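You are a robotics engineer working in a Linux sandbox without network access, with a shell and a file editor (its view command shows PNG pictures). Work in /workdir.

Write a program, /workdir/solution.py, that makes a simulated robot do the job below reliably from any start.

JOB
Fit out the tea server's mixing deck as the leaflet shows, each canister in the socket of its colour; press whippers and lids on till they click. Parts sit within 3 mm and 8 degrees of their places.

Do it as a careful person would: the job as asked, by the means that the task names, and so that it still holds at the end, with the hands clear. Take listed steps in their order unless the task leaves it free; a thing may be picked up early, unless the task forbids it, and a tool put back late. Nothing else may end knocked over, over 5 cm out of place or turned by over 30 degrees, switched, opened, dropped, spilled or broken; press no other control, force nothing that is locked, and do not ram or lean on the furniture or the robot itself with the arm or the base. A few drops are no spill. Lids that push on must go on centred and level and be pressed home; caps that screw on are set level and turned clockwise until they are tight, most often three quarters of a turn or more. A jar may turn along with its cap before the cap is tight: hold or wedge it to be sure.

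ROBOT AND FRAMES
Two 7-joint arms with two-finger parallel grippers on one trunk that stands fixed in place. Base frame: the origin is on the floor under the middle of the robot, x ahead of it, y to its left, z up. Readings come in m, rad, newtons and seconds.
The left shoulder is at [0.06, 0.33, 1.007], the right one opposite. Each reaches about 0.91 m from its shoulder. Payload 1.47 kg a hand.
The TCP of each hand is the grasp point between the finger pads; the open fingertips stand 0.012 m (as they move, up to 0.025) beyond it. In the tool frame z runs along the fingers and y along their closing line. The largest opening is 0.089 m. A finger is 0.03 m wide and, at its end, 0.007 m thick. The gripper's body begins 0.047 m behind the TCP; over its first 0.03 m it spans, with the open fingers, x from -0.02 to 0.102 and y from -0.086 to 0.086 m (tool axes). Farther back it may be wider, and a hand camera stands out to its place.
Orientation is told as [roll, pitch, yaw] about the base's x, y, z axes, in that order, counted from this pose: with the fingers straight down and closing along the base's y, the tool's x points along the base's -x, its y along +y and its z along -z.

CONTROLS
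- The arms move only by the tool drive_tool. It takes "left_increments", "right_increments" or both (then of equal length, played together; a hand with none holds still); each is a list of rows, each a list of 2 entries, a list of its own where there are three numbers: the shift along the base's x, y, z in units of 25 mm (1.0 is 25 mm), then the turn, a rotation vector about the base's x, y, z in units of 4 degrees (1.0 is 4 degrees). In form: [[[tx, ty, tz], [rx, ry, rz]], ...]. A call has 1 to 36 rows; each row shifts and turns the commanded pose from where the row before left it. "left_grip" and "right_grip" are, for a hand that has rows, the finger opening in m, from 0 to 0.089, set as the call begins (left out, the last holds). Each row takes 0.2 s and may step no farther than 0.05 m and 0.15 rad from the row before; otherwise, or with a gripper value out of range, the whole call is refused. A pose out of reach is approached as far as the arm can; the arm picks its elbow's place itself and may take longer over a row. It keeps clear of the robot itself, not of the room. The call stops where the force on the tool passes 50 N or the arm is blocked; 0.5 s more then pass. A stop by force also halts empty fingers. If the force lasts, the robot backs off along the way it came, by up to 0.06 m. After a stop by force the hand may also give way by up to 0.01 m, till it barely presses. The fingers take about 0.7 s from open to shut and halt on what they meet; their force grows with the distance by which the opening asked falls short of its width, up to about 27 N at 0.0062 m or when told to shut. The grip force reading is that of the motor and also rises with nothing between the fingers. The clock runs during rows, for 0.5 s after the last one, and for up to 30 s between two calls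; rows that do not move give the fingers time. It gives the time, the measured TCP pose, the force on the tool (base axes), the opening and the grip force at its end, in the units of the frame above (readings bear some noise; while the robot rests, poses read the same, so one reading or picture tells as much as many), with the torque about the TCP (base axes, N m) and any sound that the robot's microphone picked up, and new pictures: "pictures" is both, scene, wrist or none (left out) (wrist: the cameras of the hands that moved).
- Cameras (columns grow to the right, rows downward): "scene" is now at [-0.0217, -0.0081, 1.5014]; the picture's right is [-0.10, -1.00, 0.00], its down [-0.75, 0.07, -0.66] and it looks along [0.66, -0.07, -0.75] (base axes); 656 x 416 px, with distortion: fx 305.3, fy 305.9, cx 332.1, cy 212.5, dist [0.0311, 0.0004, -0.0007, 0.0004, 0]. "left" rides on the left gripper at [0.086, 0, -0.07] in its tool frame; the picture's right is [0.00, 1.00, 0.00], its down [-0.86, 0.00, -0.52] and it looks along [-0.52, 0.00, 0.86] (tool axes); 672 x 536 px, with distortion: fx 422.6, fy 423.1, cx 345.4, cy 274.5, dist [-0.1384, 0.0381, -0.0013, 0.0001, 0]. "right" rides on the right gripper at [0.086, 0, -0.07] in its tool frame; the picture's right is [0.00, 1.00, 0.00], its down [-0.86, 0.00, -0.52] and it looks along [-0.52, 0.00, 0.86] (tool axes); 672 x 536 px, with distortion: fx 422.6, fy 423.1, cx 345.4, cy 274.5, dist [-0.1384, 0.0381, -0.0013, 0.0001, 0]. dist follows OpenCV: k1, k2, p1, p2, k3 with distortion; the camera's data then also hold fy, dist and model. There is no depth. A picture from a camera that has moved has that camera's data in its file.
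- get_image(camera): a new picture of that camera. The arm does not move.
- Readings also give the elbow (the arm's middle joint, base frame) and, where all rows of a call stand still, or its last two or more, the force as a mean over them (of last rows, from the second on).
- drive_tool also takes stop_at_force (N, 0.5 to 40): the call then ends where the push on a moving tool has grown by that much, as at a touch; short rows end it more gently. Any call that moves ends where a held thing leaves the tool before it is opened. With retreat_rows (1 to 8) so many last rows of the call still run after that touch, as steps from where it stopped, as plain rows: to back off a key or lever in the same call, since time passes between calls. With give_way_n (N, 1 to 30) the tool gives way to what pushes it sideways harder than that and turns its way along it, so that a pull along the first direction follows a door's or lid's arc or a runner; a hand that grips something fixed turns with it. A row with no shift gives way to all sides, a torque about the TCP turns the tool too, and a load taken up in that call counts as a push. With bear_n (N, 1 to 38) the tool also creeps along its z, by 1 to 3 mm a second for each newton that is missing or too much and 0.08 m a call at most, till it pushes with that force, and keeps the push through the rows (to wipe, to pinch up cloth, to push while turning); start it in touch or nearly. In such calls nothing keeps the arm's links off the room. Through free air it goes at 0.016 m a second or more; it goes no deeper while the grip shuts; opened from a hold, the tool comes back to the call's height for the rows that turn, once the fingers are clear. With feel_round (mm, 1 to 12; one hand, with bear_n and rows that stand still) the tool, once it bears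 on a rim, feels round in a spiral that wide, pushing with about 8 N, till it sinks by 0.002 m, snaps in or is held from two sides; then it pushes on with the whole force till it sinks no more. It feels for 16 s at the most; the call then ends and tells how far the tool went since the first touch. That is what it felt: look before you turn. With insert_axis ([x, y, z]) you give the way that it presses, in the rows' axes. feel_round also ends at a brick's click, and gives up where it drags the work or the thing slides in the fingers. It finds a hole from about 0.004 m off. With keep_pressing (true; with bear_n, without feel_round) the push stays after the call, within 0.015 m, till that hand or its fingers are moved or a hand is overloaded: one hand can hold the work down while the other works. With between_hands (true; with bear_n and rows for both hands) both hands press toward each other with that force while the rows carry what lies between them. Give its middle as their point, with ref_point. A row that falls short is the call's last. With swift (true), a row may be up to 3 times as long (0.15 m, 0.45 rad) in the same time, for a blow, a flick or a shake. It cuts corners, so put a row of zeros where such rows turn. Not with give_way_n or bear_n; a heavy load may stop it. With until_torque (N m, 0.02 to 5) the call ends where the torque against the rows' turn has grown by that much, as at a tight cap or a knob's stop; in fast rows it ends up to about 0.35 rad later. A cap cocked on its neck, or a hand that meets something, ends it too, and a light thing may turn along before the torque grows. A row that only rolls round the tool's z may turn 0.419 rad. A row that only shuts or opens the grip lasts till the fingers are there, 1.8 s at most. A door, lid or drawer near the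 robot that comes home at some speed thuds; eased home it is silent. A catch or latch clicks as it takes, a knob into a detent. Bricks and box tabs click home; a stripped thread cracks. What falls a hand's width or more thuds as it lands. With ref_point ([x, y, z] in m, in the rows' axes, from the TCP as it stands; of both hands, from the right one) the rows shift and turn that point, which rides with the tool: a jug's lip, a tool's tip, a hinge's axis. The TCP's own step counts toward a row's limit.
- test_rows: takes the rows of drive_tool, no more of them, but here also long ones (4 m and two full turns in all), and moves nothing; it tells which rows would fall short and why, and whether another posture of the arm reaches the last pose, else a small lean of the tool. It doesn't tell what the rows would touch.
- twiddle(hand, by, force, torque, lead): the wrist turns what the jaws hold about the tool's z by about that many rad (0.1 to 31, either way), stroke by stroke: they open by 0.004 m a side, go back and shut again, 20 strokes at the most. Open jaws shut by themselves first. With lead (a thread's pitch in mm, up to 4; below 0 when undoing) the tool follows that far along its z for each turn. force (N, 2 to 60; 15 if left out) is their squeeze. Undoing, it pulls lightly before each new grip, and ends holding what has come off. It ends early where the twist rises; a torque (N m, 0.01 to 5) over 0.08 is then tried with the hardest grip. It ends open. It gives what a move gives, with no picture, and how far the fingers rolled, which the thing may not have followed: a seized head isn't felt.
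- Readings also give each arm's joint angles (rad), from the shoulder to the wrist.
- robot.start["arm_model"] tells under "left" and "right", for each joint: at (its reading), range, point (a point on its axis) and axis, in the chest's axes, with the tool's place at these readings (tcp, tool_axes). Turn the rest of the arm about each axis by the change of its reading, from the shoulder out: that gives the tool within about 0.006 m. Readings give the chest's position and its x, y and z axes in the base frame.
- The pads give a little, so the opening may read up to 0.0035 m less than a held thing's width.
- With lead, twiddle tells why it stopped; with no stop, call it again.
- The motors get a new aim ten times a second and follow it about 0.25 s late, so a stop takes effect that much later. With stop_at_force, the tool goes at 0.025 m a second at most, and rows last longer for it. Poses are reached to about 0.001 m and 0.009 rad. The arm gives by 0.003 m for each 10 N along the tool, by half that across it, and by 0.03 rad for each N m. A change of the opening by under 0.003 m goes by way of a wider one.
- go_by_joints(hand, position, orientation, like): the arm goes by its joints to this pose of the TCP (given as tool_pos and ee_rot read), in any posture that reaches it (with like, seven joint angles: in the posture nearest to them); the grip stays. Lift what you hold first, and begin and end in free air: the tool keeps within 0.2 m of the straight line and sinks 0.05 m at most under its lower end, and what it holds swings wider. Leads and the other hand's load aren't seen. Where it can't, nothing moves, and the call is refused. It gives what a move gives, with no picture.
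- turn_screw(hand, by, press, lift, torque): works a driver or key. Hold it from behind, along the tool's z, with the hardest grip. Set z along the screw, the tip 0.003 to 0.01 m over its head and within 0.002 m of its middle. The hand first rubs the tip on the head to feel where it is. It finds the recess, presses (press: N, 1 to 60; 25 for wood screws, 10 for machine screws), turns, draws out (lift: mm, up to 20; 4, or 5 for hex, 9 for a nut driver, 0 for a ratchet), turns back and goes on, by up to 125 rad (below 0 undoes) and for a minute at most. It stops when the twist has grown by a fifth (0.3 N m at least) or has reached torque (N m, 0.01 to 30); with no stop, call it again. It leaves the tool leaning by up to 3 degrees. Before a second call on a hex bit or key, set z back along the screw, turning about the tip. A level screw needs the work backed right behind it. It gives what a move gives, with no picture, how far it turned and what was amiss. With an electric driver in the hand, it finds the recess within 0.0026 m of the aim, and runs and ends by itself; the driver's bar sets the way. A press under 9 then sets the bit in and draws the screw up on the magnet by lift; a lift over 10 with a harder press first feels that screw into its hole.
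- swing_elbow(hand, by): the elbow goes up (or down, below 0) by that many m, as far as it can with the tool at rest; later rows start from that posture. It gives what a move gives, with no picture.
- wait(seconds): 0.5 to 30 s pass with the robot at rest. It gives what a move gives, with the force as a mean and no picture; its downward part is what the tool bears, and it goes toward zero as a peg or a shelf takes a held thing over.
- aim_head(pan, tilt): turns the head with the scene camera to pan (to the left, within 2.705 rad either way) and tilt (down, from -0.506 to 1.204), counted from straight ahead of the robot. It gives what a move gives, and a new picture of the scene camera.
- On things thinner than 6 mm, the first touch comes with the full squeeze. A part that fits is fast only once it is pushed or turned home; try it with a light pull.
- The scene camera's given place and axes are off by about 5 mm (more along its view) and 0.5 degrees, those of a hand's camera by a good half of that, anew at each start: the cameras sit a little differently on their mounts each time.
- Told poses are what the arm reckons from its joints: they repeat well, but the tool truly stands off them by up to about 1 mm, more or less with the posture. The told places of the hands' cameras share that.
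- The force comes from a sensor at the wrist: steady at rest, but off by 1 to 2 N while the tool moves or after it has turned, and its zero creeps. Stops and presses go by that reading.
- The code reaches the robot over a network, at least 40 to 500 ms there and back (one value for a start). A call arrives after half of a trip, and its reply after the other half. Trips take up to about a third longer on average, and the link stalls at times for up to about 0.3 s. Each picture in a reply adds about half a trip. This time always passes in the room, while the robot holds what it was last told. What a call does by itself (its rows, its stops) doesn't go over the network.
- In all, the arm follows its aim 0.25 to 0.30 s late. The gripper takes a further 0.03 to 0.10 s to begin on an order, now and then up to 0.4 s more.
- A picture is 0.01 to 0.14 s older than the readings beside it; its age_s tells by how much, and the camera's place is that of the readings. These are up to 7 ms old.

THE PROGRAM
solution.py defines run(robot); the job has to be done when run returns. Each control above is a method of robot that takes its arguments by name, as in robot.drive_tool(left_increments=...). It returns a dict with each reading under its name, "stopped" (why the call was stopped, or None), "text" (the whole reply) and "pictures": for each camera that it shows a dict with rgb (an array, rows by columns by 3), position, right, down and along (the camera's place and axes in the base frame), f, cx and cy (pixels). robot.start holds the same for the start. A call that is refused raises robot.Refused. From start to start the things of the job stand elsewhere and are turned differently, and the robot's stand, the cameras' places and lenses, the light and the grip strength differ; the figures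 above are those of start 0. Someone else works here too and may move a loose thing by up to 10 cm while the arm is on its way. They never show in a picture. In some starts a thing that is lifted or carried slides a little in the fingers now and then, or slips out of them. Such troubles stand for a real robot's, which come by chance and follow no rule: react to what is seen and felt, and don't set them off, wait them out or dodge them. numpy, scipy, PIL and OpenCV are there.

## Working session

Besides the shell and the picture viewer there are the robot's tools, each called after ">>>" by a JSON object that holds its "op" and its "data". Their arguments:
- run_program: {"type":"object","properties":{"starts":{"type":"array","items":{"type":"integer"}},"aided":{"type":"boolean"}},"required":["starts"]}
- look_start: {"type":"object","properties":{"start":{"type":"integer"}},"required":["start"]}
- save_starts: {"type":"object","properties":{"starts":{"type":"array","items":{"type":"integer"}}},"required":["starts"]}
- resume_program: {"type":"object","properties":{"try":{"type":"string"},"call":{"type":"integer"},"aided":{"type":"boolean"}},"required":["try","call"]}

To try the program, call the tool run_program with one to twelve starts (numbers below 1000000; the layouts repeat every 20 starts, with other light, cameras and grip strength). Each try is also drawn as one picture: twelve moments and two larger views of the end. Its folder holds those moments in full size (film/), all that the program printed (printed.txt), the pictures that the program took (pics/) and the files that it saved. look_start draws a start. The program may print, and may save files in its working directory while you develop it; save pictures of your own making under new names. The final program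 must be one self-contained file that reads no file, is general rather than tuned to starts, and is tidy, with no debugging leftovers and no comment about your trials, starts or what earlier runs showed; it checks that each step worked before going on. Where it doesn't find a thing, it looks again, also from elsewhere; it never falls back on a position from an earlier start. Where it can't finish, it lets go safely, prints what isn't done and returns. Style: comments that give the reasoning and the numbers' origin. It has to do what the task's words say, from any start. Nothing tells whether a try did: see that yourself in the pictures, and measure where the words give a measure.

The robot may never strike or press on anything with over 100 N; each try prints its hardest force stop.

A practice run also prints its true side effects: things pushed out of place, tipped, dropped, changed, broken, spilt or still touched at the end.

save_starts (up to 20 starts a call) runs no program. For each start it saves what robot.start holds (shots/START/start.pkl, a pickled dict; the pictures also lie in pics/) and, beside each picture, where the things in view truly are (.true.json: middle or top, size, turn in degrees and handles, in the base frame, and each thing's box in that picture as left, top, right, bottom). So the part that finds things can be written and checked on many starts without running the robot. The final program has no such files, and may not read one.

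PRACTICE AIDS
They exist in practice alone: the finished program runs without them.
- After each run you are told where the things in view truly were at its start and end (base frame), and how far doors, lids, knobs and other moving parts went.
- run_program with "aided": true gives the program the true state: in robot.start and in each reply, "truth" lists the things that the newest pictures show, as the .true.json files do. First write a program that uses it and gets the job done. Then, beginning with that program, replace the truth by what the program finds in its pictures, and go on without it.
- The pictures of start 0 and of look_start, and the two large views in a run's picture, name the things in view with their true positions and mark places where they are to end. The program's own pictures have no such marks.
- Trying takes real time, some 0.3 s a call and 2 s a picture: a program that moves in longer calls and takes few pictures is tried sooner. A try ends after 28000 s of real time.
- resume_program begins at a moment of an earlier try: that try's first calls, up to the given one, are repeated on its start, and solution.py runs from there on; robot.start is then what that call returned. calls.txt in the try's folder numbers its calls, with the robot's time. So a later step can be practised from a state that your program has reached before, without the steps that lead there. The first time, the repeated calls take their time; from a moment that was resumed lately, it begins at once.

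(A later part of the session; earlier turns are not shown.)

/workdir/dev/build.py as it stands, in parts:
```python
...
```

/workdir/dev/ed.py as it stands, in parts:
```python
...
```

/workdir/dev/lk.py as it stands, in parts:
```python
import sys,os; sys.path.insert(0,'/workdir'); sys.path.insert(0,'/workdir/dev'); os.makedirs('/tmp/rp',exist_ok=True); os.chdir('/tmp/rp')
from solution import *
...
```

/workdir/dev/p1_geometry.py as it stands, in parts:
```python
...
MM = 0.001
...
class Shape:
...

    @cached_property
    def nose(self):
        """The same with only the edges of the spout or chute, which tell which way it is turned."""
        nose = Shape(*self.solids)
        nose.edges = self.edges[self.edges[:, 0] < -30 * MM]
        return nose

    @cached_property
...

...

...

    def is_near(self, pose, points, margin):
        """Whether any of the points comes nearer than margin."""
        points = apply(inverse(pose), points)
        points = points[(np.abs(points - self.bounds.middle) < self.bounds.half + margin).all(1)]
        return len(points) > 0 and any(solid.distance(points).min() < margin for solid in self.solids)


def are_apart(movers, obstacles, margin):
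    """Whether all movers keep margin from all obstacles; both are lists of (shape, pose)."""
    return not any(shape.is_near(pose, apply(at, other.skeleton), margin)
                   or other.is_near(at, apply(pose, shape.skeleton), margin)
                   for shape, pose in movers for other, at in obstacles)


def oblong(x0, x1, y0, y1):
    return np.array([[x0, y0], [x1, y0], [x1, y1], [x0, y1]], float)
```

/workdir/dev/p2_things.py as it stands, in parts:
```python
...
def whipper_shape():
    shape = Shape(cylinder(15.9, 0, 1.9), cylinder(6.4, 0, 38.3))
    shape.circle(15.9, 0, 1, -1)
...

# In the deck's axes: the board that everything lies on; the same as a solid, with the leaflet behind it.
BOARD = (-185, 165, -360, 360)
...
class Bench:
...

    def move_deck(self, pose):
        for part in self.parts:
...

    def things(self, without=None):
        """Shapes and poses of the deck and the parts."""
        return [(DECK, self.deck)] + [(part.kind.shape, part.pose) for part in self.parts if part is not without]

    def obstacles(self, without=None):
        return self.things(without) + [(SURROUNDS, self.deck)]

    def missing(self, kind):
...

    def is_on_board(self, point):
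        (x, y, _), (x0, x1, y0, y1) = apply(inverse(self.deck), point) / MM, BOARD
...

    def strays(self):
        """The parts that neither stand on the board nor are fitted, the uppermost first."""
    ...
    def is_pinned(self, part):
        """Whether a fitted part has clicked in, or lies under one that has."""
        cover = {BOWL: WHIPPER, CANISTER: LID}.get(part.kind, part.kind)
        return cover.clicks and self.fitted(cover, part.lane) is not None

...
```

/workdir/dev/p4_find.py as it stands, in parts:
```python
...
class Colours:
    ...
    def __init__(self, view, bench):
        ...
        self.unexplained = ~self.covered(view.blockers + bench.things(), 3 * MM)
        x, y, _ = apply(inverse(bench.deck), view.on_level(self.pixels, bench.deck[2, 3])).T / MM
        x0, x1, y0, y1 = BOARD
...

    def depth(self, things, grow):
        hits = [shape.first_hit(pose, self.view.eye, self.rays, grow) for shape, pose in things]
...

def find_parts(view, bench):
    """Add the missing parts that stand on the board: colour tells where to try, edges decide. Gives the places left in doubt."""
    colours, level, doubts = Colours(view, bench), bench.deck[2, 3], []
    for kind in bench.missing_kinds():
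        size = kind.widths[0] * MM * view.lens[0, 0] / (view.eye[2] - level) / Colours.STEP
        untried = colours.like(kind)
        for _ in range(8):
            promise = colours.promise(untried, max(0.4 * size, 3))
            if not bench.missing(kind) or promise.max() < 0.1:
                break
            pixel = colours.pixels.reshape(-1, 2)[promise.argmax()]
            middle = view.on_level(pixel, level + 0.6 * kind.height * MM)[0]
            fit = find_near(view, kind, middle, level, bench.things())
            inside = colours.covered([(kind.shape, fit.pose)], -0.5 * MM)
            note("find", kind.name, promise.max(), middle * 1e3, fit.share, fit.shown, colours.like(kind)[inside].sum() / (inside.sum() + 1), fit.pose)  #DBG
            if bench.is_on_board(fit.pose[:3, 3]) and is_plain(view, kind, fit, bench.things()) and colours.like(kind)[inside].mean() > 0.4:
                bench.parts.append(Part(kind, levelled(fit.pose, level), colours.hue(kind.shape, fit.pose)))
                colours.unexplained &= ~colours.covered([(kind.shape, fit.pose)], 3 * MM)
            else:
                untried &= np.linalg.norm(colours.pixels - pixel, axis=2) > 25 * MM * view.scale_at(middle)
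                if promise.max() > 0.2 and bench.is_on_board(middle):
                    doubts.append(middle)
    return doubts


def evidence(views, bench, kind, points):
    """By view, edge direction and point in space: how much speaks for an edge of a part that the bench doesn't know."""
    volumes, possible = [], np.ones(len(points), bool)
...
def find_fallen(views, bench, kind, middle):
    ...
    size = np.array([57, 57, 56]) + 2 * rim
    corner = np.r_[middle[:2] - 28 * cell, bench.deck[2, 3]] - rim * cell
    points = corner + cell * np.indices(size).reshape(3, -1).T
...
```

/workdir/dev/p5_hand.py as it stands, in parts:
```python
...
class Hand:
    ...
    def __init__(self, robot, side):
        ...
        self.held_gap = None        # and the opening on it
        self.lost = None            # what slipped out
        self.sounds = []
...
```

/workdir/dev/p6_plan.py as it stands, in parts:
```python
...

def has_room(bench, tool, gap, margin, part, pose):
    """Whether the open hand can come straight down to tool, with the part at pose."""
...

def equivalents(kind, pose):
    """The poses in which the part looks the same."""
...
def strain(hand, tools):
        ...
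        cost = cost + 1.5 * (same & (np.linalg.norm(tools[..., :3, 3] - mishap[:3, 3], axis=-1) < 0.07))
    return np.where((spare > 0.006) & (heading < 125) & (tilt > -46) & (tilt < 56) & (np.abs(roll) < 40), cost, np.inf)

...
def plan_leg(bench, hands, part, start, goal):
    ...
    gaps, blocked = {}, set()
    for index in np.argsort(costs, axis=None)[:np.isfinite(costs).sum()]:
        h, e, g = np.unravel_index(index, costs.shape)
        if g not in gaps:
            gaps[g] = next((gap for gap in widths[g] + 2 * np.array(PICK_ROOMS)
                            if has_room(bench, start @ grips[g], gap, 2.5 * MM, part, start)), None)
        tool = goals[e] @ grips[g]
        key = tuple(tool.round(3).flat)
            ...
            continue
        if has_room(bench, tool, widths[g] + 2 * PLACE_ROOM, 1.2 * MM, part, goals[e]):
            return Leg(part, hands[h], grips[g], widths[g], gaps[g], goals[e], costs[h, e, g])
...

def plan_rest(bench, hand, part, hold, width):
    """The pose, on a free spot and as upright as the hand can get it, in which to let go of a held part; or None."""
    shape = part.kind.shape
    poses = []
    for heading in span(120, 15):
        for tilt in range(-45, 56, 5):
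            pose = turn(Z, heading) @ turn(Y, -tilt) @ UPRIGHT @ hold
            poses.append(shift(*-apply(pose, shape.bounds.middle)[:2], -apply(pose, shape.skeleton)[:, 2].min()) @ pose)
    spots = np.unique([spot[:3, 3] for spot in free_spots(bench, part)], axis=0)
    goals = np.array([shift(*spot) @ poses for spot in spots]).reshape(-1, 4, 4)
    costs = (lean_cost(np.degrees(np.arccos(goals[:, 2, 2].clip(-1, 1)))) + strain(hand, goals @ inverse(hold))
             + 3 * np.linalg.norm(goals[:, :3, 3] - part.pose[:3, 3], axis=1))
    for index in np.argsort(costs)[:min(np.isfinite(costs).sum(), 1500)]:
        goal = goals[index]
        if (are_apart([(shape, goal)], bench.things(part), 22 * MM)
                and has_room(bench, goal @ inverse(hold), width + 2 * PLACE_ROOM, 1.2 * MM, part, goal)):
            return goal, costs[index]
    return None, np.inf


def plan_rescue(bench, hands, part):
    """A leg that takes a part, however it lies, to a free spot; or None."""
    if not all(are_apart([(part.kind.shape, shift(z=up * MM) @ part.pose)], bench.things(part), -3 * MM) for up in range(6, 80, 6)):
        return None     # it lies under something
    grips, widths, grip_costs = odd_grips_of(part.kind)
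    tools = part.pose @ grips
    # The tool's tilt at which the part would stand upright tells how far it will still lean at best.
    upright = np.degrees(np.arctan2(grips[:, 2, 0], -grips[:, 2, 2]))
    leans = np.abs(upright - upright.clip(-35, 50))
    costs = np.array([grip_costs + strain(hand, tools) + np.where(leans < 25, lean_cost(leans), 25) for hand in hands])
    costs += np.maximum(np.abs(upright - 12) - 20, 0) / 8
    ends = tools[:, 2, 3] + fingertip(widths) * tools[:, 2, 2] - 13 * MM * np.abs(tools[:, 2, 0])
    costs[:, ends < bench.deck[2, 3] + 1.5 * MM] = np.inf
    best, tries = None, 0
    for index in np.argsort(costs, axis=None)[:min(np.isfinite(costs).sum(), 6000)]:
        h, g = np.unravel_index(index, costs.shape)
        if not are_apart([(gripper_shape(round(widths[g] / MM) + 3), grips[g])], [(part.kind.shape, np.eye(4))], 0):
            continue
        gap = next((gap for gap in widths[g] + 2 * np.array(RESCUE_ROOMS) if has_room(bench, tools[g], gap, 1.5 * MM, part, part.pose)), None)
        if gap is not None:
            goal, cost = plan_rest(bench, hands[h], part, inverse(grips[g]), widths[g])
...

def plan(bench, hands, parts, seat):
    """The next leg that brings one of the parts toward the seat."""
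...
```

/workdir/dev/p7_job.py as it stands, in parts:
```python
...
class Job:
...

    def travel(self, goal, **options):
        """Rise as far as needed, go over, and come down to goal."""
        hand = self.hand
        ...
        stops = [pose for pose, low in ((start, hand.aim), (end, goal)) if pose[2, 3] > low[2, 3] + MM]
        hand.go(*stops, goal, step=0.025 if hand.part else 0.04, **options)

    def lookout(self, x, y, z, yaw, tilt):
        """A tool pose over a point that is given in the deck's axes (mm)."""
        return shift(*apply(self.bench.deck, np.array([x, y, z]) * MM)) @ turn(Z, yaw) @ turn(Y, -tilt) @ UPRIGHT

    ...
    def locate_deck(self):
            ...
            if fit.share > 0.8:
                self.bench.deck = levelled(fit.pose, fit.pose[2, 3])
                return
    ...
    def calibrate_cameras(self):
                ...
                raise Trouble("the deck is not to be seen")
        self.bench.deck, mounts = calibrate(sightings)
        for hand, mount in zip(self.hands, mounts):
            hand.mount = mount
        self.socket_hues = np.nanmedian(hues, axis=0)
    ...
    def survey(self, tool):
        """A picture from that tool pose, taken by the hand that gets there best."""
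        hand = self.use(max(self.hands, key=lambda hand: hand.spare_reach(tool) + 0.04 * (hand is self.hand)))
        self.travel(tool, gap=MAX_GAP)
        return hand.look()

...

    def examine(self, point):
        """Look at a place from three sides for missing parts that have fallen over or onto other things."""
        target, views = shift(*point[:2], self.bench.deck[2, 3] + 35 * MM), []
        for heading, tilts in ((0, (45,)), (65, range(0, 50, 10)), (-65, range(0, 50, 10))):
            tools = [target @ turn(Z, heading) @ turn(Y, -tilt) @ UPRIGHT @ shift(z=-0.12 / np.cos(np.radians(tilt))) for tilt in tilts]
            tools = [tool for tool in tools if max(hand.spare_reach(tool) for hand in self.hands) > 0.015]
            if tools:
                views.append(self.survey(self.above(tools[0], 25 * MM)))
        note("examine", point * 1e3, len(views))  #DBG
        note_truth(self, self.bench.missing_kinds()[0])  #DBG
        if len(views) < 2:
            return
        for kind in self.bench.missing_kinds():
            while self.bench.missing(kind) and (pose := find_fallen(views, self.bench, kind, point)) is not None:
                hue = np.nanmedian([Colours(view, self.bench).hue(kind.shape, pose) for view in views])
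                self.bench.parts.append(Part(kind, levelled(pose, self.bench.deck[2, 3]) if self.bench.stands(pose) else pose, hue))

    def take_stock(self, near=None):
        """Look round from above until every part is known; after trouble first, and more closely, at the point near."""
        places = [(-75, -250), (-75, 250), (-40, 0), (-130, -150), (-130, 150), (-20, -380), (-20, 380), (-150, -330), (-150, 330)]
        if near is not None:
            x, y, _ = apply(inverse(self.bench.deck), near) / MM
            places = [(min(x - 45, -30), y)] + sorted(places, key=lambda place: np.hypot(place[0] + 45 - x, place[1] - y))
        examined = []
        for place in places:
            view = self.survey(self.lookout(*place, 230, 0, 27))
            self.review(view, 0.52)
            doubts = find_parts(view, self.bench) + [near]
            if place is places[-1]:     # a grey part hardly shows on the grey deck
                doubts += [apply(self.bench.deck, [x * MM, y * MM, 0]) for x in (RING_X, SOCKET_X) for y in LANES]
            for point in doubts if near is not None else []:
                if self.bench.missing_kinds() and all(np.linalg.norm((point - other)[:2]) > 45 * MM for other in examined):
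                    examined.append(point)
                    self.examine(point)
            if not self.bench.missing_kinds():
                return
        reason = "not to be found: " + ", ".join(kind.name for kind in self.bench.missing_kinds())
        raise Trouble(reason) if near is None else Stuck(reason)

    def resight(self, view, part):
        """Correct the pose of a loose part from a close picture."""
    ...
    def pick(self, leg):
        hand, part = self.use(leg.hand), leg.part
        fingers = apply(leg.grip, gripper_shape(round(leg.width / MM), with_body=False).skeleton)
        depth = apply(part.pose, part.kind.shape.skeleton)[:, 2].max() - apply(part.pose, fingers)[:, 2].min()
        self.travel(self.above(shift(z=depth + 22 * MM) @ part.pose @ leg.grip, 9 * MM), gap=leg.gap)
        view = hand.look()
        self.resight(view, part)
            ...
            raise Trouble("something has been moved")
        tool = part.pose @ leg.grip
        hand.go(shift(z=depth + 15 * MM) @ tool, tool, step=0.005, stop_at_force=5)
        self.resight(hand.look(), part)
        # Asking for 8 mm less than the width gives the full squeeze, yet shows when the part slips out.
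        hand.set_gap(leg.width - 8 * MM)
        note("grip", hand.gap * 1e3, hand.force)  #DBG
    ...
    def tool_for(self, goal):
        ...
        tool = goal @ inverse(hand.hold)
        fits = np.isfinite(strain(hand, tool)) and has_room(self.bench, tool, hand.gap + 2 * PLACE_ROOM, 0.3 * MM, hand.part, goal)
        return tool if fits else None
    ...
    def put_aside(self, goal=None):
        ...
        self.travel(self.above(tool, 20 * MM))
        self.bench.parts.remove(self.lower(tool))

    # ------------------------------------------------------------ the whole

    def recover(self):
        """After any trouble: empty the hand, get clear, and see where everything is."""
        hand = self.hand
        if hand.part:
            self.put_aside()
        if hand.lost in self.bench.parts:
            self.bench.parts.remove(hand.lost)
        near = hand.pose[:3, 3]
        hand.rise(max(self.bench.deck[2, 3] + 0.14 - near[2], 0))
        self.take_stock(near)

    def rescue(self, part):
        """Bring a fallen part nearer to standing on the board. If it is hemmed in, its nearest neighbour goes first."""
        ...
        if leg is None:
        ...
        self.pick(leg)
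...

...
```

View /tmp/a.png

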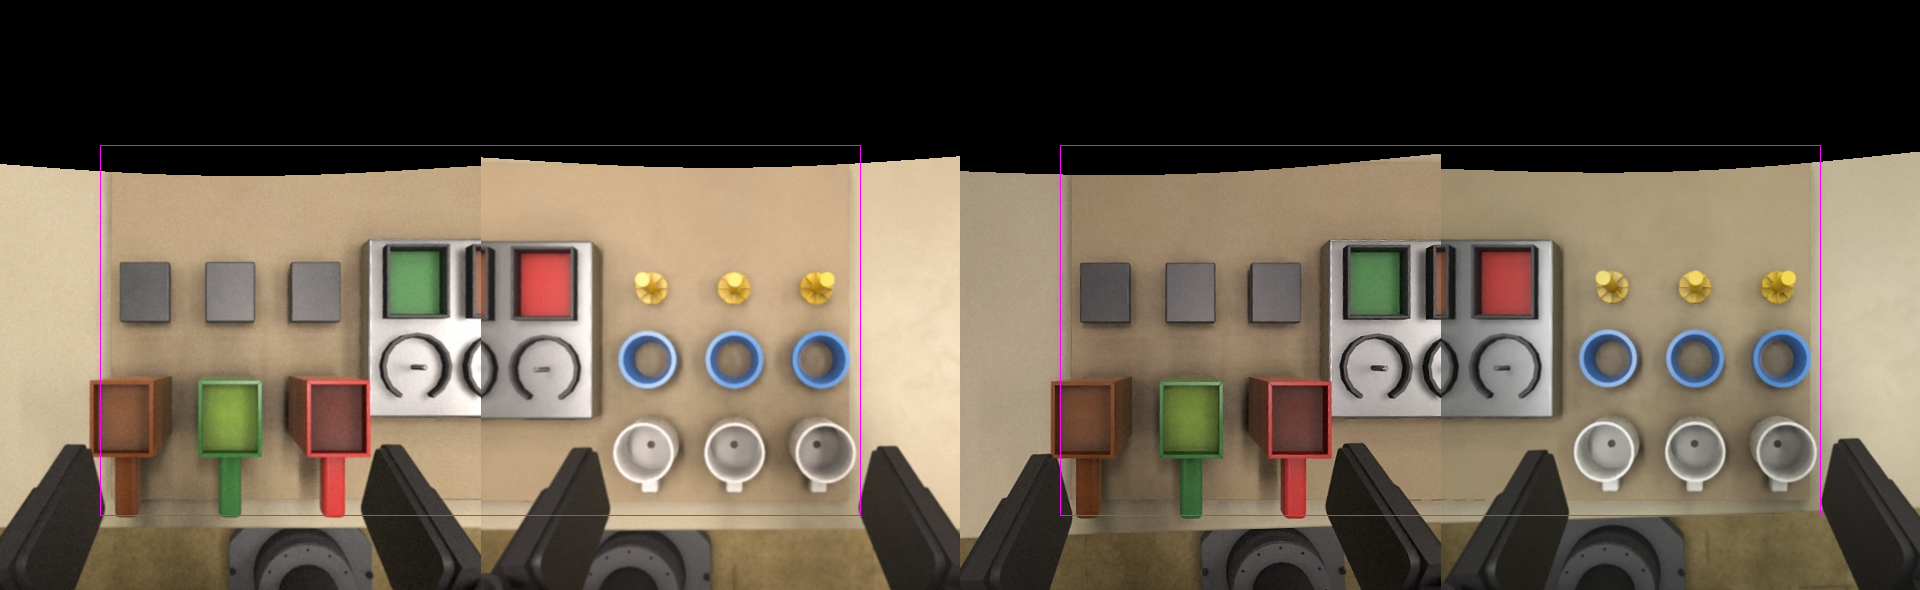

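```bash
cd /workdir/dev; cat > /tmp/e.py <<'E'
import sys; sys.path.insert(0,'/workdir/dev')
from ed import *
cut('p1_geometry.py','    def is_near(','def oblong','''    def is_near(self, pose, points, margin):
        """Which of the points (an array of any shape) come nearer than margin."""
        points = apply(inverse(pose), points)
        near = (np.abs(points - self.bounds.middle) < self.bounds.half + margin).all(-1)
        if near.any():
            near[near] = np.min([solid.distance(points[near]) for solid in self.solids], axis=0) < margin
        return near


def are_apart(movers, obstacles, margin):
    """Whether all movers keep margin from all obstacles; both are lists of (shape, pose)."""
    return not any(shape.is_near(pose, apply(at, other.skeleton), margin).any()
                   or other.is_near(at, apply(pose, shape.skeleton), margin).any()
                   for shape, pose in movers for other, at in obstacles)


''')
sub('p2_things.py','cylinder(6.4, 0, 38.3))','cylinder(6.4, 0, 38.3, hollow=cylinder(3, -5, 20)))')
cut('p2_things.py',"# In the deck's axes: the board",'    def move_deck','''# Everything lies on a board that is 10 mm thick. The deck stands in its middle, and the leaflet behind it.
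BOARD = np.array([170, 370]) * MM       # half its size
SURROUNDS = Shape(Solid([-170, -370, -40], [170, 370, 0]), Solid([-200, -700, -40], [500, 700, -10]),
                  Solid([180, -260, -10], [330, 300, 250]))


class Bench:
    """What is known to be where."""

    def __init__(self, deck):
        self.board, self.deck, self.parts = deck, deck, []

    @property
    def level(self):
        return self.board[2, 3]

''')
sub('p2_things.py','''    def things(self, without=None):
        """Shapes and poses of the deck and the parts."""
        return [(DECK, self.deck)] + [(part.kind.shape, part.pose) for part in self.parts if part is not without]

    def obstacles(self, without=None):
        return self.things(without) + [(SURROUNDS, self.deck)]
''','''    def things(self, *without):
        """Shapes and poses of the deck and the parts."""
        return [(DECK, self.deck)] + [(part.kind.shape, part.pose) for part in self.parts if part not in without]

    def obstacles(self, *without):
        return self.things(*without) + [(SURROUNDS, self.board)]
''')
cut('p2_things.py','    def is_on_board','    def strays','''    def is_on_board(self, points, margin=0.0):
        return (np.abs(apply(inverse(self.board), points)[..., :2]) < BOARD + margin).all(-1)

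    def stands(self, pose):
        """Whether a part in this pose stands upright on the board."""
        return lean_of(pose) < 2.5 and abs(pose[2, 3] - self.level) < 2.5 * MM

''')
cut('p4_find.py','        x, y, _ = apply(inverse(bench.deck), view.on_level','    def depth','''        points = view.on_level(self.pixels, bench.level).reshape(*self.unexplained.shape, 3)
        bare = bench.is_on_board(points) & self.unexplained
        self.tints = tints - np.median(tints[bare if bare.sum() > 100 else self.unexplained], axis=0)
        self.unexplained &= bench.is_on_board(points, np.array([40, 150]) * MM)      # not floor, not leaflet

''')
cut('p4_find.py','def find_parts(','def evidence','''def find_parts(view, bench):
    """Add the missing parts that stand on the board: colour tells where to try, edges decide. Gives the places left in doubt."""
    colours, doubts = Colours(view, bench), []
    for kind in bench.missing_kinds():
        size = kind.widths[0] * MM * view.lens[0, 0] / (view.eye[2] - bench.level) / Colours.STEP
        untried = colours.like(kind)
        for _ in range(8):
            promise = colours.promise(untried, max(0.4 * size, 3))
            if not bench.missing(kind) or promise.max() < 0.1:
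                break
            pixel = colours.pixels.reshape(-1, 2)[promise.argmax()]
            middle = view.on_level(pixel, bench.level + 0.6 * kind.height * MM)[0]
            fit = find_near(view, kind, middle, bench.level, bench.things())
            inside = colours.covered([(kind.shape, fit.pose)], -0.5 * MM)
            note("find", kind.name, promise.max(), middle * 1e3, fit.share, fit.shown, colours.like(kind)[inside].sum() / (inside.sum() + 1), fit.pose)  #DBG
            if (bench.is_on_board(fit.pose[:3, 3]) and is_plain(view, kind, fit, bench.things())
                    and colours.like(kind)[inside].mean() > 0.4):
                bench.parts.append(Part(kind, levelled(fit.pose, bench.level), colours.hue(kind.shape, fit.pose)))
                colours.unexplained &= ~colours.covered([(kind.shape, fit.pose)], 3 * MM)
            else:
                untried &= np.linalg.norm(colours.pixels - pixel, axis=2) > 25 * MM * view.scale_at(middle)
                if promise.max() > 0.2 and (bench.is_on_board(middle, -5 * MM) or kind not in (BOWL, LID)):  # the table is grey too
                    doubts.append(middle)
    return doubts


''')
sub('p4_find.py','bench.deck[2, 3]] - rim * cell','bench.level - 10 * MM] - rim * cell')
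cut('p6_plan.py','def has_room','def equivalents','''def way_out(tool):
    """The way that open fingers leave a part: as near straight up as the pads let them."""
    return unit(Z - tool[2, 1] * tool[:3, 1])


def has_room(obstacles, tool, gap, margin):
    """Whether the open hand can come down to tool."""
    shape = gripper_shape(round(gap / MM))
    return all(are_apart([(shape, shift(*up * MM * way_out(tool)) @ tool)], obstacles, margin) for up in (0, 15, 35))


def widest_gap(obstacles, tool, width, rooms, margin):
    return next((width + 2 * room for room in rooms if has_room(obstacles, tool, width + 2 * room, margin)), None)


def can_release(bench, part, goal, tool, width, margin=1.2 * MM):
    return has_room(bench.obstacles(part) + [(part.kind.shape, goal)], tool, width + 2 * PLACE_ROOM, margin)


def board_places(bench):
    """Poses all over the board."""
    return [bench.board @ shift(x, y) for x, y in grid(span(BOARD[0] / MM - 30, 34), span(BOARD[1] / MM - 40, 36))]


def free_spots(bench, part):
    """Poses in which the part could stand on the board, well clear of the other things."""
    poses = (place @ turn(Z, yaw) for place in board_places(bench) for yaw in range(0, part.kind.period or 1, 45))
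    return [pose for pose in poses if are_apart([(part.kind.shape, pose)], bench.things(part), 20 * MM)]


''')
sub('p6_plan.py','''            gaps[g] = next((gap for gap in widths[g] + 2 * np.array(PICK_ROOMS)
                            if has_room(bench, start @ grips[g], gap, 2.5 * MM, part, start)), None)
''','''            gaps[g] = widest_gap(bench.obstacles(part) + [(part.kind.shape, start)], start @ grips[g], widths[g], PICK_ROOMS, 2.5 * MM)
''')
sub('p6_plan.py','if has_room(bench, tool, widths[g] + 2 * PLACE_ROOM, 1.2 * MM, part, goals[e]):','if can_release(bench, part, goals[e], tool, widths[g]):')
sub('p6_plan.py','(np.abs(roll) < 40)','(np.abs(roll) < 48)')
cut('p6_plan.py','def plan_rest(','def plan(bench','''def plan_rest(bench, hand, part, hold, width):
    """The pose, on a free spot and as upright as the hand can get it, in which to let go of a held part; and its cost."""
    shape, poses = part.kind.shape, []
    for heading in span(120, 15):
        for tilt in range(-45, 56, 5):
            pose = turn(Z, heading) @ turn(Y, -tilt) @ UPRIGHT @ hold
            poses.append(shift(*-apply(pose, shape.bounds.middle)[:2], -apply(pose, shape.skeleton)[:, 2].min()) @ pose)
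    places = np.array([place[:3, 3] for place in board_places(bench)])
    others = bench.obstacles(part)[:-1]
    # The more room there is round a place, the likelier a part that leans or lies there can be taken again.
    crowding = sum(np.any([other.is_near(at, places + 15 * MM * Z, margin * MM) for other, at in others], axis=0) * weight
                   for margin, weight in ((38, 1e3), (60, 1.5), (80, 0.7), (110, 0.5)))
    for stray in bench.strays():
        crowding = crowding + 10 * (stray is not part) * (np.linalg.norm(places - stray.pose[:3, 3], axis=1) < 0.15)
    crowding = crowding + 3 * np.linalg.norm(places - part.pose[:3, 3], axis=1) + 1.5 * ~bench.is_on_board(places, -50 * MM)
    goals = np.array([shift(*place) @ poses for place in places])
    costs = crowding[:, None] + lean_cost(np.degrees(np.arccos(goals[..., 2, 2].clip(-1, 1)))) + strain(hand, goals @ inverse(hold))
    for index in cheapest(costs, 600):
        if are_apart([(shape, goals[index])], others, 20 * MM) and can_release(bench, part, goals[index], goals[index] @ inverse(hold), width):
            return goals[index], costs[index]
    return None, np.inf


def rescue_options(bench, hands, part):
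    """Hands and grips for a part that lies anyhow, best first, each with its cost and the parts that would have to go first."""
    grips, widths, grip_costs = odd_grips_of(part.kind)
    tools = part.pose @ grips
    # The tool's tilt at which the part would stand upright tells how far it will still lean at best.
    upright = np.degrees(np.arctan2(grips[:, 2, 0], -grips[:, 2, 2]))
    leans = np.abs(upright - upright.clip(-35, 50))
    grip_costs = grip_costs + np.where(leans < 25, lean_cost(leans), 25) + np.maximum(np.abs(upright - 12) - 20, 0) / 8
    lowest = tools[:, 2, 3] + fingertip(widths) * tools[:, 2, 2] - 13 * MM * np.abs(tools[:, 2, 0])
    costs = np.array([strain(hand, tools) for hand in hands]) + np.where(lowest > bench.level - 9 * MM, grip_costs, np.inf)
    which, costs = costs.argmin(0), costs.min(0)
    picks = np.array([g for g, in cheapest(costs, 5000)], int)
    if not len(picks):
        return []
    # A first sifting, with some points of the hand only.
    clouds = np.array([apply(tools[g], gripper_shape(round(widths[g] / MM) + 6).sketch) for g in picks])
    movable = [other for other in bench.parts if other is not part and not bench.is_pinned(other)]
    blocked = np.any([shape.is_near(pose, clouds, 1.2 * MM).any(1) for shape, pose in bench.obstacles(*movable)], axis=0)
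    lifted = [(part.kind.shape, shift(z=up * MM) @ part.pose) for up in range(6, 80, 6)]
    in_way = np.array([other.kind.shape.is_near(other.pose, clouds, 1.5 * MM).any(1)
                       | (not are_apart(lifted, [(other.kind.shape, other.pose)], -3 * MM)) for other in movable])
    costs = np.where(blocked, np.inf, costs[picks] + 30 * in_way.sum(0))
    return [(hands[which[picks[k]]], grips[picks[k]], widths[picks[k]], costs[k],
             [other for other, is_in_way in zip(movable, in_way[:, k]) if is_in_way]) for k, in cheapest(costs, 500)]


def plan_rescue(bench, hands, part, depth=2):
    """A leg that takes a part, however it lies, to a free spot, or else one that takes away what hems it in; or None."""
    legs, tried = [], []
    for hand, grip, width, cost, in_way in rescue_options(bench, hands, part):
        if legs and (in_way or len(legs) >= 15 or lean_of(legs[-1].goal) < 25):
            break
        if not are_apart([(gripper_shape(round(width / MM) + 3), grip)], [(part.kind.shape, np.eye(4))], 0):
            continue
        gap = widest_gap(bench.obstacles(*in_way), part.pose @ grip, width, RESCUE_ROOMS, 1.5 * MM)
        if gap and not in_way:
            goal, rest_cost = plan_rest(bench, hand, part, inverse(grip), width)
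            if goal is not None:
                legs.append(Leg(part, hand, grip, width, gap, goal, cost + rest_cost, is_last=False))
        elif gap and depth and in_way[0] not in tried:
            tried.append(in_way[0])
            if leg := plan_rescue(bench, hands, in_way[0], depth - 1):
                return leg
    return min(legs, key=lambda leg: leg.cost, default=None)


''')
sub('p6_plan.py','def way_out(','''def cheapest(costs, most=None):
    """The indices of the finite costs, lowest first."""
    order = np.argsort(costs, axis=None)[:np.isfinite(costs).sum()][:most]
    return list(zip(*np.unravel_index(order, costs.shape)))


def way_out(''')
sub('p6_plan.py','''    for index in np.argsort(costs, axis=None)[:np.isfinite(costs).sum()]:
        h, e, g = np.unravel_index(index, costs.shape)
''','''    for h, e, g in cheapest(costs):
''')
sub('p1_geometry.py','''    @cached_property
    def bounds''','''    @cached_property
    def sketch(self):
        """A few hundred of the skeleton's points."""
        return self.skeleton[::1 + len(self.skeleton) // 300]

    @cached_property
    def bounds''')
sub('p2_things.py','''        return cover.clicks and self.fitted''','''        return part.lane is not None and cover.clicks and self.fitted''')
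sub('p2_things.py','"""Whether a fitted part has','"""Whether a part has')
# ---- job
sub('p7_job.py','has_room(self.bench, tool, hand.gap + 2 * PLACE_ROOM, 0.3 * MM, hand.part, goal)','can_release(self.bench, hand.part, goal, tool, hand.gap, 0.3 * MM)')
sub('p7_job.py','''    def travel(self, goal, **options):
        """Rise as far as needed, go over, and come down to goal."""''','''    def travel(self, goal, must_arrive=True, **options):
        """Rise as far as needed, go over, and come down to goal."""''')
sub('p7_job.py','''        hand.go(*stops, goal, step=0.025 if hand.part else 0.04, **options)
''','''        (hand.go if must_arrive else hand.move)(*stops, goal, step=0.025 if hand.part else 0.04, **options)
''')
sub('p7_job.py','''        self.travel(tool, gap=MAX_GAP)
        return hand.look()''','''        self.travel(tool, must_arrive=False, gap=MAX_GAP)
        return hand.look()''')
sub('p7_job.py','"""A picture from that tool pose, taken','"""A picture from that tool pose or near it, taken')
sub('p7_job.py','''"""A tool pose over a point that is given in the deck's axes (mm)."""
        return shift(*apply(self.bench.deck,''','''"""A tool pose over a point that is given in the board's axes (mm)."""
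        return shift(*apply(self.bench.board,''')
sub('p7_job.py','self.bench.deck = levelled(fit.pose, fit.pose[2, 3])','self.bench = Bench(levelled(fit.pose, fit.pose[2, 3]))')
sub('p7_job.py','''        self.bench.deck, mounts = calibrate(sightings)
''','''        deck, mounts = calibrate(sightings)
        self.bench = Bench(deck)
''')
cut('p7_job.py','    def examine(','    def resight','''    def examine(self, point):
        """Look at a place from four sides for missing parts, however they lie."""
        target, views = shift(*point[:2], self.bench.level + 35 * MM), []
        for heading, least_tilt in ((0, 45), (70, 0), (0, 0), (-70, 0)):
            tools = [target @ turn(Z, heading) @ turn(Y, -tilt) @ UPRIGHT @ shift(z=-0.12 / np.cos(np.radians(tilt)))
                     for tilt in range(least_tilt, 50, 5)]
            tools = [tool for tool in tools if max(hand.spare_reach(tool) for hand in self.hands) > 0.015]
            if tools:
                views.append(self.survey(self.above(tools[0], 25 * MM)))
        note("examine", point * 1e3, len(views))  #DBG
        note_truth(self, self.bench.missing_kinds()[0])  #DBG
        for kind in self.bench.missing_kinds() if len(views) > 1 else []:
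            while self.bench.missing(kind) and (pose := find_fallen(views, self.bench, kind, point)) is not None:
                hue = np.nanmedian([Colours(view, self.bench).hue(kind.shape, pose) for view in views])
                self.bench.parts.append(Part(kind, levelled(pose, self.bench.level) if self.bench.stands(pose) else pose, hue))

    def take_stock(self, near=None, closely=False):
        """Look round from above until every part is known; after trouble at the point near first, and from more sides."""
        bench, examined = self.bench, []
        places = [(-75, -250), (-75, 250), (-40, 0), (-130, -150), (-130, 150), (-20, -380), (-20, 380), (-150, -330), (-150, 330)]
        if near is not None:
            x, y, _ = apply(inverse(bench.board), near) / MM
            places = [(min(x - 45, -30), y)] + sorted(places, key=lambda place: np.hypot(place[0] + 45 - x, place[1] - y))
        for place in places:
            view = self.survey(self.lookout(*place, 230, 0, 27))
            self.review(view, 0.52)
            count = len(bench.parts)
            doubts = find_parts(view, bench) + [near]
            if closely:     # from straight above a funnel or a lid looks much the same upside down
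                doubts = [part.pose[:3, 3] for part in bench.parts[count:]] + doubts
                del bench.parts[count:]
            if place is places[-1]:     # a grey part hardly shows on the grey deck
                doubts += [apply(bench.deck, [x * MM, y * MM, 0]) for x in (RING_X, SOCKET_X) for y in LANES]
            for point in doubts if near is not None else []:
                if bench.missing_kinds() and all(np.linalg.norm((point - other)[:2]) > 45 * MM for other in examined):
                    examined.append(point)
                    self.examine(point)
            if not bench.missing_kinds():
                return
        reason = "not to be found: " + ", ".join(kind.name for kind in bench.missing_kinds())
        raise Trouble(reason) if near is None else Stuck(reason)

''')
cut('p7_job.py','        fingers = apply(leg.grip','        view = hand.look()','''        tool = part.pose @ leg.grip
        out, fingers = way_out(tool), gripper_shape(round(leg.width / MM), with_body=False)
        depth = (apply(part.pose, part.kind.shape.skeleton) @ out).max() - (apply(tool, fingers.skeleton) @ out).min()
        self.travel(self.above(shift(*(depth + 22 * MM) * out) @ tool, 9 * MM), gap=leg.gap)
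''')
sub('p7_job.py','hand.go(shift(z=depth + 15 * MM) @ tool, tool,','hand.go(shift(*(depth + 15 * MM) * out) @ tool, tool,')
cut('p7_job.py','    def recover(','    def candidates','''    def recover(self):
        """After any trouble: empty the hand, get clear, and see where everything is."""
        hand = self.hand
        may_have_fallen = bool(hand.part or hand.lost)
        if hand.part:
            self.put_aside()
        if hand.lost in self.bench.parts:
            self.bench.parts.remove(hand.lost)
        hand.lost, near = None, hand.pose[:3, 3]
        hand.rise(max(self.bench.level + 0.14 - near[2], 0))
        self.take_stock(near, closely=may_have_fallen or len(hand.mishaps) > 1)

    def rescue(self, part):
        """Bring a fallen part nearer to standing on the board."""
        leg = plan_rescue(self.bench, self.hands, part)
        if leg is None:
            raise Stuck(f"there is no way to take hold of the fallen {part.kind.name}")
        note("== rescue", leg.part.kind.name, leg.hand.side, leg.cost, leg.gap * 1e3, leg.part.pose @ leg.grip, leg.goal @ leg.grip, leg.goal)  #DBG
        self.pick(leg)
        leg.part.lane = None
        self.put_aside(leg.goal)
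        self.recover()

''')
sub('p7_job.py','''        self.bench.parts.remove(self.lower(tool))
''','''        hand.lost = self.lower(tool)
''')
sub('p5_hand.py','# what slipped out','# what slipped out, or was let go without being sure to stand')
sub('p7_job.py','(2, 1, 0) if kind is CANISTER else','(2, 1, 0) if kind in (CANISTER, LID) else')
s=open('p7_job.py').read().replace('self.bench.deck[2, 3]','self.bench.level'); open('p7_job.py','w').write(s)
E
python3 /tmp/e.py && python3 build.py && cat > t24.py <<'E'
"""finder on all examine sessions of a run"""
from lk import *
import time,re
def sessions(run,st):
    L=looks(run,st); out=[]
    for l in open(rundir(run,st)+'/log.txt'):
        m=re.match(r'\s*(\d+) +\d+ examine \[(.*)\] (\d)',l)
        if m: out.append(([e for e in L if e['call']<=int(m[1])][-int(m[3]):],np.array(m[2].split(),float)*MM))
    return out
def truths(es,kind): return {tuple(t['centre']):t for e in es for t in e['truth'] or [] if kind.name in t['name'].split()[-1]}.values()
class R: start=pickle.load(open('/workdir/shots/0/start.pkl','rb'))
if __name__=='__main__':
  solution.note=lambda *a:None
  for a in sys.argv[1:]:
    run,st,*which=map(int,a.split(':'))
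    for n,(es,pt) in enumerate(sessions(run,st)):
        if which and n not in which: continue
        Vs=[build(e)[0] for e in es]; B=build(es[-1])[1]
        for kind in B.missing_kinds():
            t=time.time(); p=find_fallen(Vs,B,kind,pt); t=time.time()-t
            if p is None: print(a,n,kind.name,'NONE',round(t),(pt*1e3).round(),[(x['centre'],x['tilt']) for x in truths(es,kind) if np.linalg.norm(np.array(x['centre'])[:2]-pt[:2])<.09]); continue
            c=apply(p,kind.shape.bounds.middle); T=min(truths(es,kind),key=lambda x:np.linalg.norm(np.array(x['centre'])-c))
            print(a,n,kind.name,round(t),'s err',((c-T['centre'])*1e3).round(1),'lean',round(lean_of(p)),T['tilt'],end=' ')
            part=Part(kind,p); B.parts.append(part)
            if not B.stands(p):
                t=time.time(); leg=plan_rescue(B,[Hand(R,'left'),Hand(R,'right')],part); print(round(time.time()-t),'s',end=' ')
                if leg: note(leg.part.kind.name,leg.hand.side,leg.cost,leg.gap*1e3,leg.part.pose@leg.grip,leg.goal@leg.grip,lean_of(leg.goal))
                else: print('NO LEG')
            else: print()
E
(python3 t24.py 12:0:0 12:18:0 12:19 > /tmp/o1 &  python3 t24.py 12:2:0:1 12:3:1:2:5 > /tmp/o2; wait); cat /tmp/o1 /tmp/o2
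```

```text
1781 lines
12:0:0 0 canister 44 s err [-0.2 -1.1 -1.6] lean 90 90 1 s NO LEG
12:18:0 0 whipper 7 s err [ 0.4 -0.1  1.1] lean 0 0 5 s   0    0 whipper left 5.86 19.00 <645 46 825 h3 t10> <552 -214 797 h-15 t10> 0.00
12:19 0 canister 46 s err [ 0.3  1.1 -0. ] lean 0 0 12:2:0:1 0 bowl 21 s err [ 1.  -1.8 -0.9] lean 24 25 4 s   0    0 bowl right 4.62 63.00 <617 -187 787 h-9 t15> <552 -242 777 h-0 t5> 5.00
12:2:0:1 1 whipper 6 s err [ 0.4 -1.1 -0.5] lean 105 105 Traceback (most recent call last):
  File "/workdir/dev/t24.py", line 26, in <module>
    t=time.time(); leg=plan_rescue(B,[Hand(R,'left'),Hand(R,'right')],part); print(round(time.time()-t),'s',end=' ')
                       ~~~~~~~~~~~^^^^^^^^^^^^^^^^^^^^^^^^^^^^^^^^^^^^^^^^^
  File "/workdir/solution.py", line 1250, in plan_rescue
    for hand, grip, width, cost, in_way in rescue_options(bench, hands, part):
                                           ~~~~~~~~~~~~~~^^^^^^^^^^^^^^^^^^^^
  File "/workdir/solution.py", line 1236, in rescue_options
    clouds = np.array([apply(tools[g], gripper_shape(round(widths[g] / MM) + 6).sketch) for g in picks])
ValueError: setting an array element with a sequence. The requested array has an inhomogeneous shape after 1 dimensions. The detected shape was (5000,) + inhomogeneous part.
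Traceback (most recent call last):
  File "/workdir/dev/t24.py", line 26, in <module>
    t=time.time(); leg=plan_rescue(B,[Hand(R,'left'),Hand(R,'right')],part); print(round(time.time()-t),'s',end=' ')
                       ~~~~~~~~~~~^^^^^^^^^^^^^^^^^^^^^^^^^^^^^^^^^^^^^^^^^
  File "/workdir/solution.py", line 1250, in plan_rescue
    for hand, grip, width, cost, in_way in rescue_options(bench, hands, part):
                                           ~~~~~~~~~~~~~~^^^^^^^^^^^^^^^^^^^^
  File "/workdir/solution.py", line 1236, in rescue_options
    clouds = np.array([apply(tools[g], gripper_shape(round(widths[g] / MM) + 6).sketch) for g in picks])
ValueError: setting an array element with a sequence. The requested array has an inhomogeneous shape after 1 dimensions. The detected shape was (790,) + inhomogeneous part.
```

```bash
cd /workdir/dev; python3 - <<'E'
from ed import *
sub('p1_geometry.py','self.skeleton[::1 + len(self.skeleton) // 300]','self.skeleton[np.linspace(0, len(self.skeleton) - 1, 300).astype(int)]')
E
python3 build.py; cat > t25.py <<'E'
from t24 import *
import os
solution.note=lambda *a:None
def found(run,st,n,kind):
    f=f'/tmp/found_{run}_{st}_{n}.pkl'; es,pt=sessions(run,st)[n]; Vs=[build(e)[0] for e in es]; B=build(es[-1])[1]
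    if not os.path.exists(f): pickle.dump(find_fallen(Vs,B,kind,pt),open(f,'wb'))
    return Vs,B,pickle.load(open(f,'rb'))
if __name__=='__main__':
    Vs,B,p=found(12,0,0,CANISTER); print(p.round(3)); part=Part(CANISTER,p); B.parts.append(part)
    H=[Hand(R,'left'),Hand(R,'right')]
    g,w,c=odd_grips_of(CANISTER); T=p@g
    for h in H: print(np.isfinite(strain(h,T)).sum(), h.spare_reach(T).max())
    o=rescue_options(B,H,part); print(len(o))
    for hand,grip,width,cost,iw in o[:400:40]: note(hand.side,p@grip,np.degrees(np.arcsin((p@grip)[2,1])),width*1e3,cost,[x.kind.name for x in iw])
E
python3 t25.py
```

```text
1781 lines
[[ 0.916 -0.398  0.05   0.778]
 [-0.048  0.014  0.999  0.188]
 [-0.399 -0.917 -0.006  0.783]
 [ 0.     0.     0.     1.   ]]
0 0.1853381736861336
0 0.02913847116533408
0
```

```bash
cd /workdir/dev; (python3 t24.py 12:19 12:3:4 > /tmp/o1 &  python3 t24.py 12:2:1 12:3:1:2:5 > /tmp/o2; wait); cat /tmp/o1 /tmp/o2
```

```text
12:19 0 canister 42 s err [ 0.3  1.1 -0. ] lean 0 0 1 s   0    0 canister right 1.26 66.00 <763 -124 828 h25 t10> <751 -322 797 h0 t10> 0.00
12:3:4 4 lid NONE 20 [495.  94. 760.] []
12:2:1 1 whipper 6 s err [ 0.4 -1.1 -0.5] lean 105 105 5 s   0    0 whipper left 50.95 19.00 <740.8 -86.5 802.1 y-123.4 l130.0> <555 -290 788 h75 t45> 15.00
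12:3:1:2:5 1 bowl 19 s err [-0.7 -0.3  0.3] lean 21 22 4 s   0    0 bowl left 8.32 71.00 <644 17 806 h-49 t12> <561 -137 778 h15 t5> 5.00
12:3:1:2:5 2 canister 43 s err [-1.3  0.   0.6] lean 1 0 1 s   0    0 canister right 0.93 66.00 <729 -86 818 h-2 t9> <740 -260 797 h0 t10> 0.00
12:3:1:2:5 5 lid NONE 19 [730.  72. 950.] [([0.73, 0.161, 0.758], 0), ([0.736, 0.036, 0.794], 81)]
```

```bash
cd /workdir/dev; cat > t26.py <<'E'
from t24 import *
es,pt=sessions(12,3)[5]; Vs=[build(e)[0] for e in es]; B=build(es[-1])[1]; sh=LID.shape; O=B.things()
best=None
for a in (81,-81,99,-99):
    p=shift(.736,.036,.794)@turn(Z,-2)@turn(X,a)@shift(*-sh.bounds.middle)
    p=refine(Vs[0],sh,p,[5*MM]*3+[.15]*3,O,(9,7,5,4,3,3),more_views=Vs[1:]).pose
    fits=[refine(V,sh,p,[.5*MM]*3+[.005]*3,O,(3,2)) for V in Vs]
    note(a,apply(p,sh.bounds.middle)*1e3,lean_of(p),*[f'{f.share:.2f}/{f.shown:.2f}/{f.merit:.0f}' for f in fits],are_apart([(sh,p)],B.obstacles(),-3*MM))
    m=sum(f.merit for f in fits)
    if best is None or m>best[0]: best=m,p
ims=[draw(V,[(sh,best[1])],O,scale=3,crop=220) for V in Vs]
for V in Vs:
    C=Colours(V,B); im=V.rgb.copy(); m=cv2.resize(C.like(LID).astype(np.uint8),(672,536),interpolation=0)>0; im[m]=im[m]*.5+[127,0,127]; ims.append(cv2.resize(im,(440,351)))
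tile(ims,3,'/tmp/a.png')
E
python3 t26.py
```

```text
  0    0 81 [735.8 35.1 790.1] 80.68 0.86/0.63/17 1.00/0.14/14 0.94/0.93/33 False
  0    0 -81 [735.5 35.1 793.6] 85.64 0.74/0.75/12 0.83/0.36/9 0.83/0.81/16 True
  0    0 99 [737.6 37.0 789.9] 102.82 0.44/0.47/-7 0.44/0.31/-6 0.83/0.70/21 False
  0    0 -99 [737.5 35.1 795.5] 101.39 0.69/0.65/9 0.64/0.17/1 0.78/0.70/13 True
```

View /tmp/a.png

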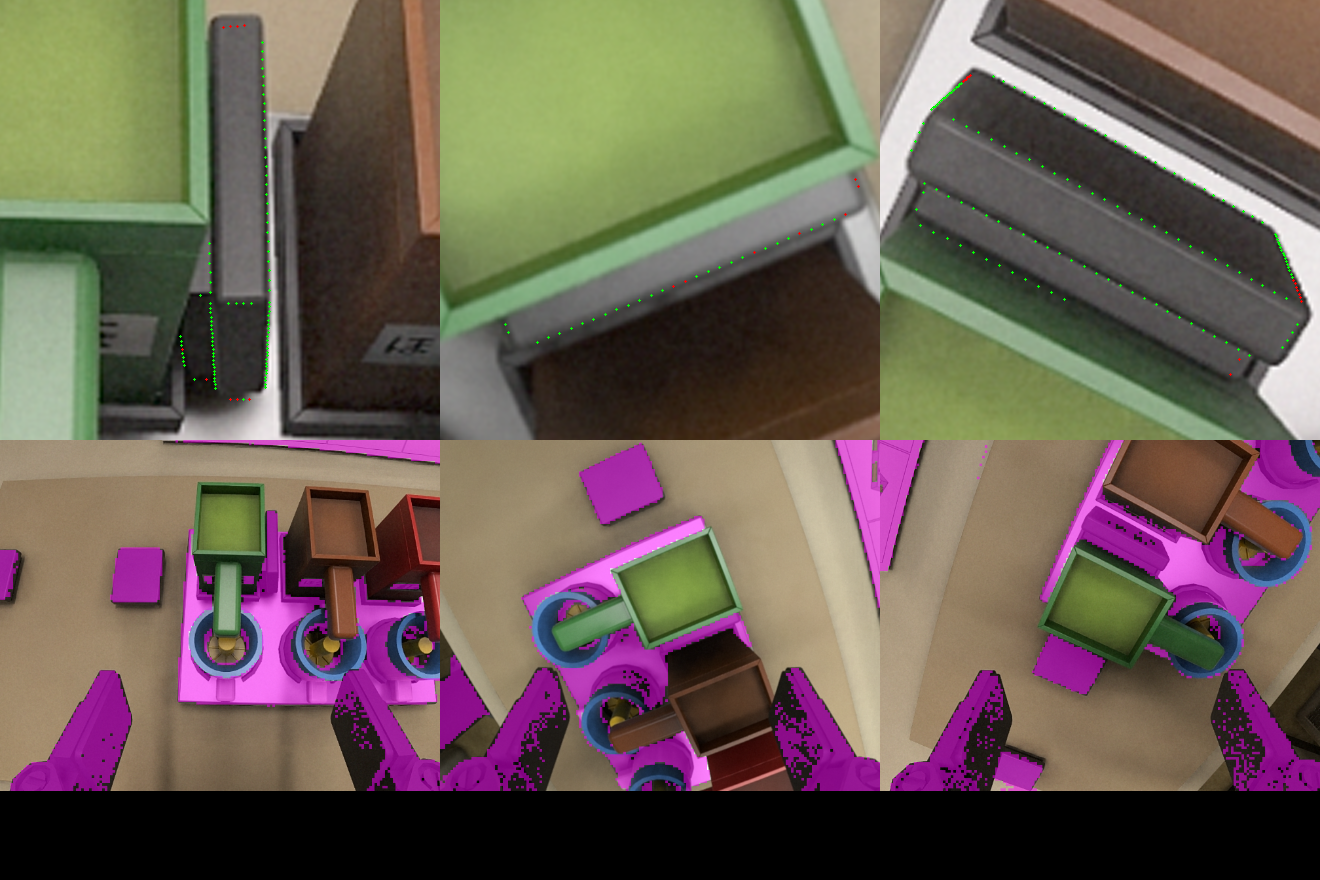

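```bash
cd /workdir/dev; cat > t27.py <<'E'
from t24 import *
es,pt=sessions(12,3)[5]; views=[build(e)[0] for e in es]; bench=build(es[-1])[1]; kind=LID; middle=pt
shape, cell, others = kind.shape, 2.5 * MM, bench.things()
rim = int(np.linalg.norm(shape.bounds.half) / cell) + 2
size = np.array([57, 57, 56]) + 2 * rim
corner = np.r_[middle[:2] - 28 * cell, bench.level-.01] - rim * cell
points = corner + cell * np.indices(size).reshape(3, -1).T
volumes = evidence(views, bench, kind, points)
thick = gaussian_filter(np.maximum(volumes.max(1).sum(0) - 0.7, 0).reshape(size), 0.4 * rim)
places = np.arange(len(points)).reshape(size)[rim:-rim, rim:-rim, rim:-rim].ravel()
order=places[np.argsort(-thick.ravel()[places])]
c=np.array([.736,.036,.794]); print('rank',np.argmin(np.linalg.norm(points[order]-c,axis=1)),'top',points[order[0]])
strides=np.array([size[1] * size[2], size[2], 1])
near=places[np.linalg.norm(points[places]-c,axis=1)<.006]
for a in (75,81,90):
    pose=shift(*c)@turn(X,a)@shift(*-shape.bounds.middle); S=[]
    for view, volume in zip(views, volumes):
        edges = view.edges_of(shape, pose)
        offsets = np.round((apply(pose, edges.points) - c) / cell).astype(int) @ strides + view.on_ridges(pose, edges)[1] * len(points)
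        S.append(edges.weight @ volume.ravel()[offsets[:, None] + near])
    S=np.array(S); k=S.sum(0).argmax(); print(a,S[:,k],points[near[k]])
ims=[]
for V,vol in zip(views,volumes):
    im=np.zeros((536,672),np.float32); r=V.coarse.ridges.max(0); ims.append(np.dstack([cv2.resize((r*255).astype(np.uint8),(672,536))]*3))
tile(ims,3,'/tmp/a.png')
E
python3 t27.py
```

```text
rank 15439 top [0.6704 0.1093 0.7829]
75 [24.6965 -1.1315 31.1213] [0.7354 0.0368 0.7904]
81 [12.1756  1.7049 39.5357] [0.7354 0.0368 0.7929]
90 [10.0825  1.6753 34.8504] [0.7354 0.0393 0.7979]
```

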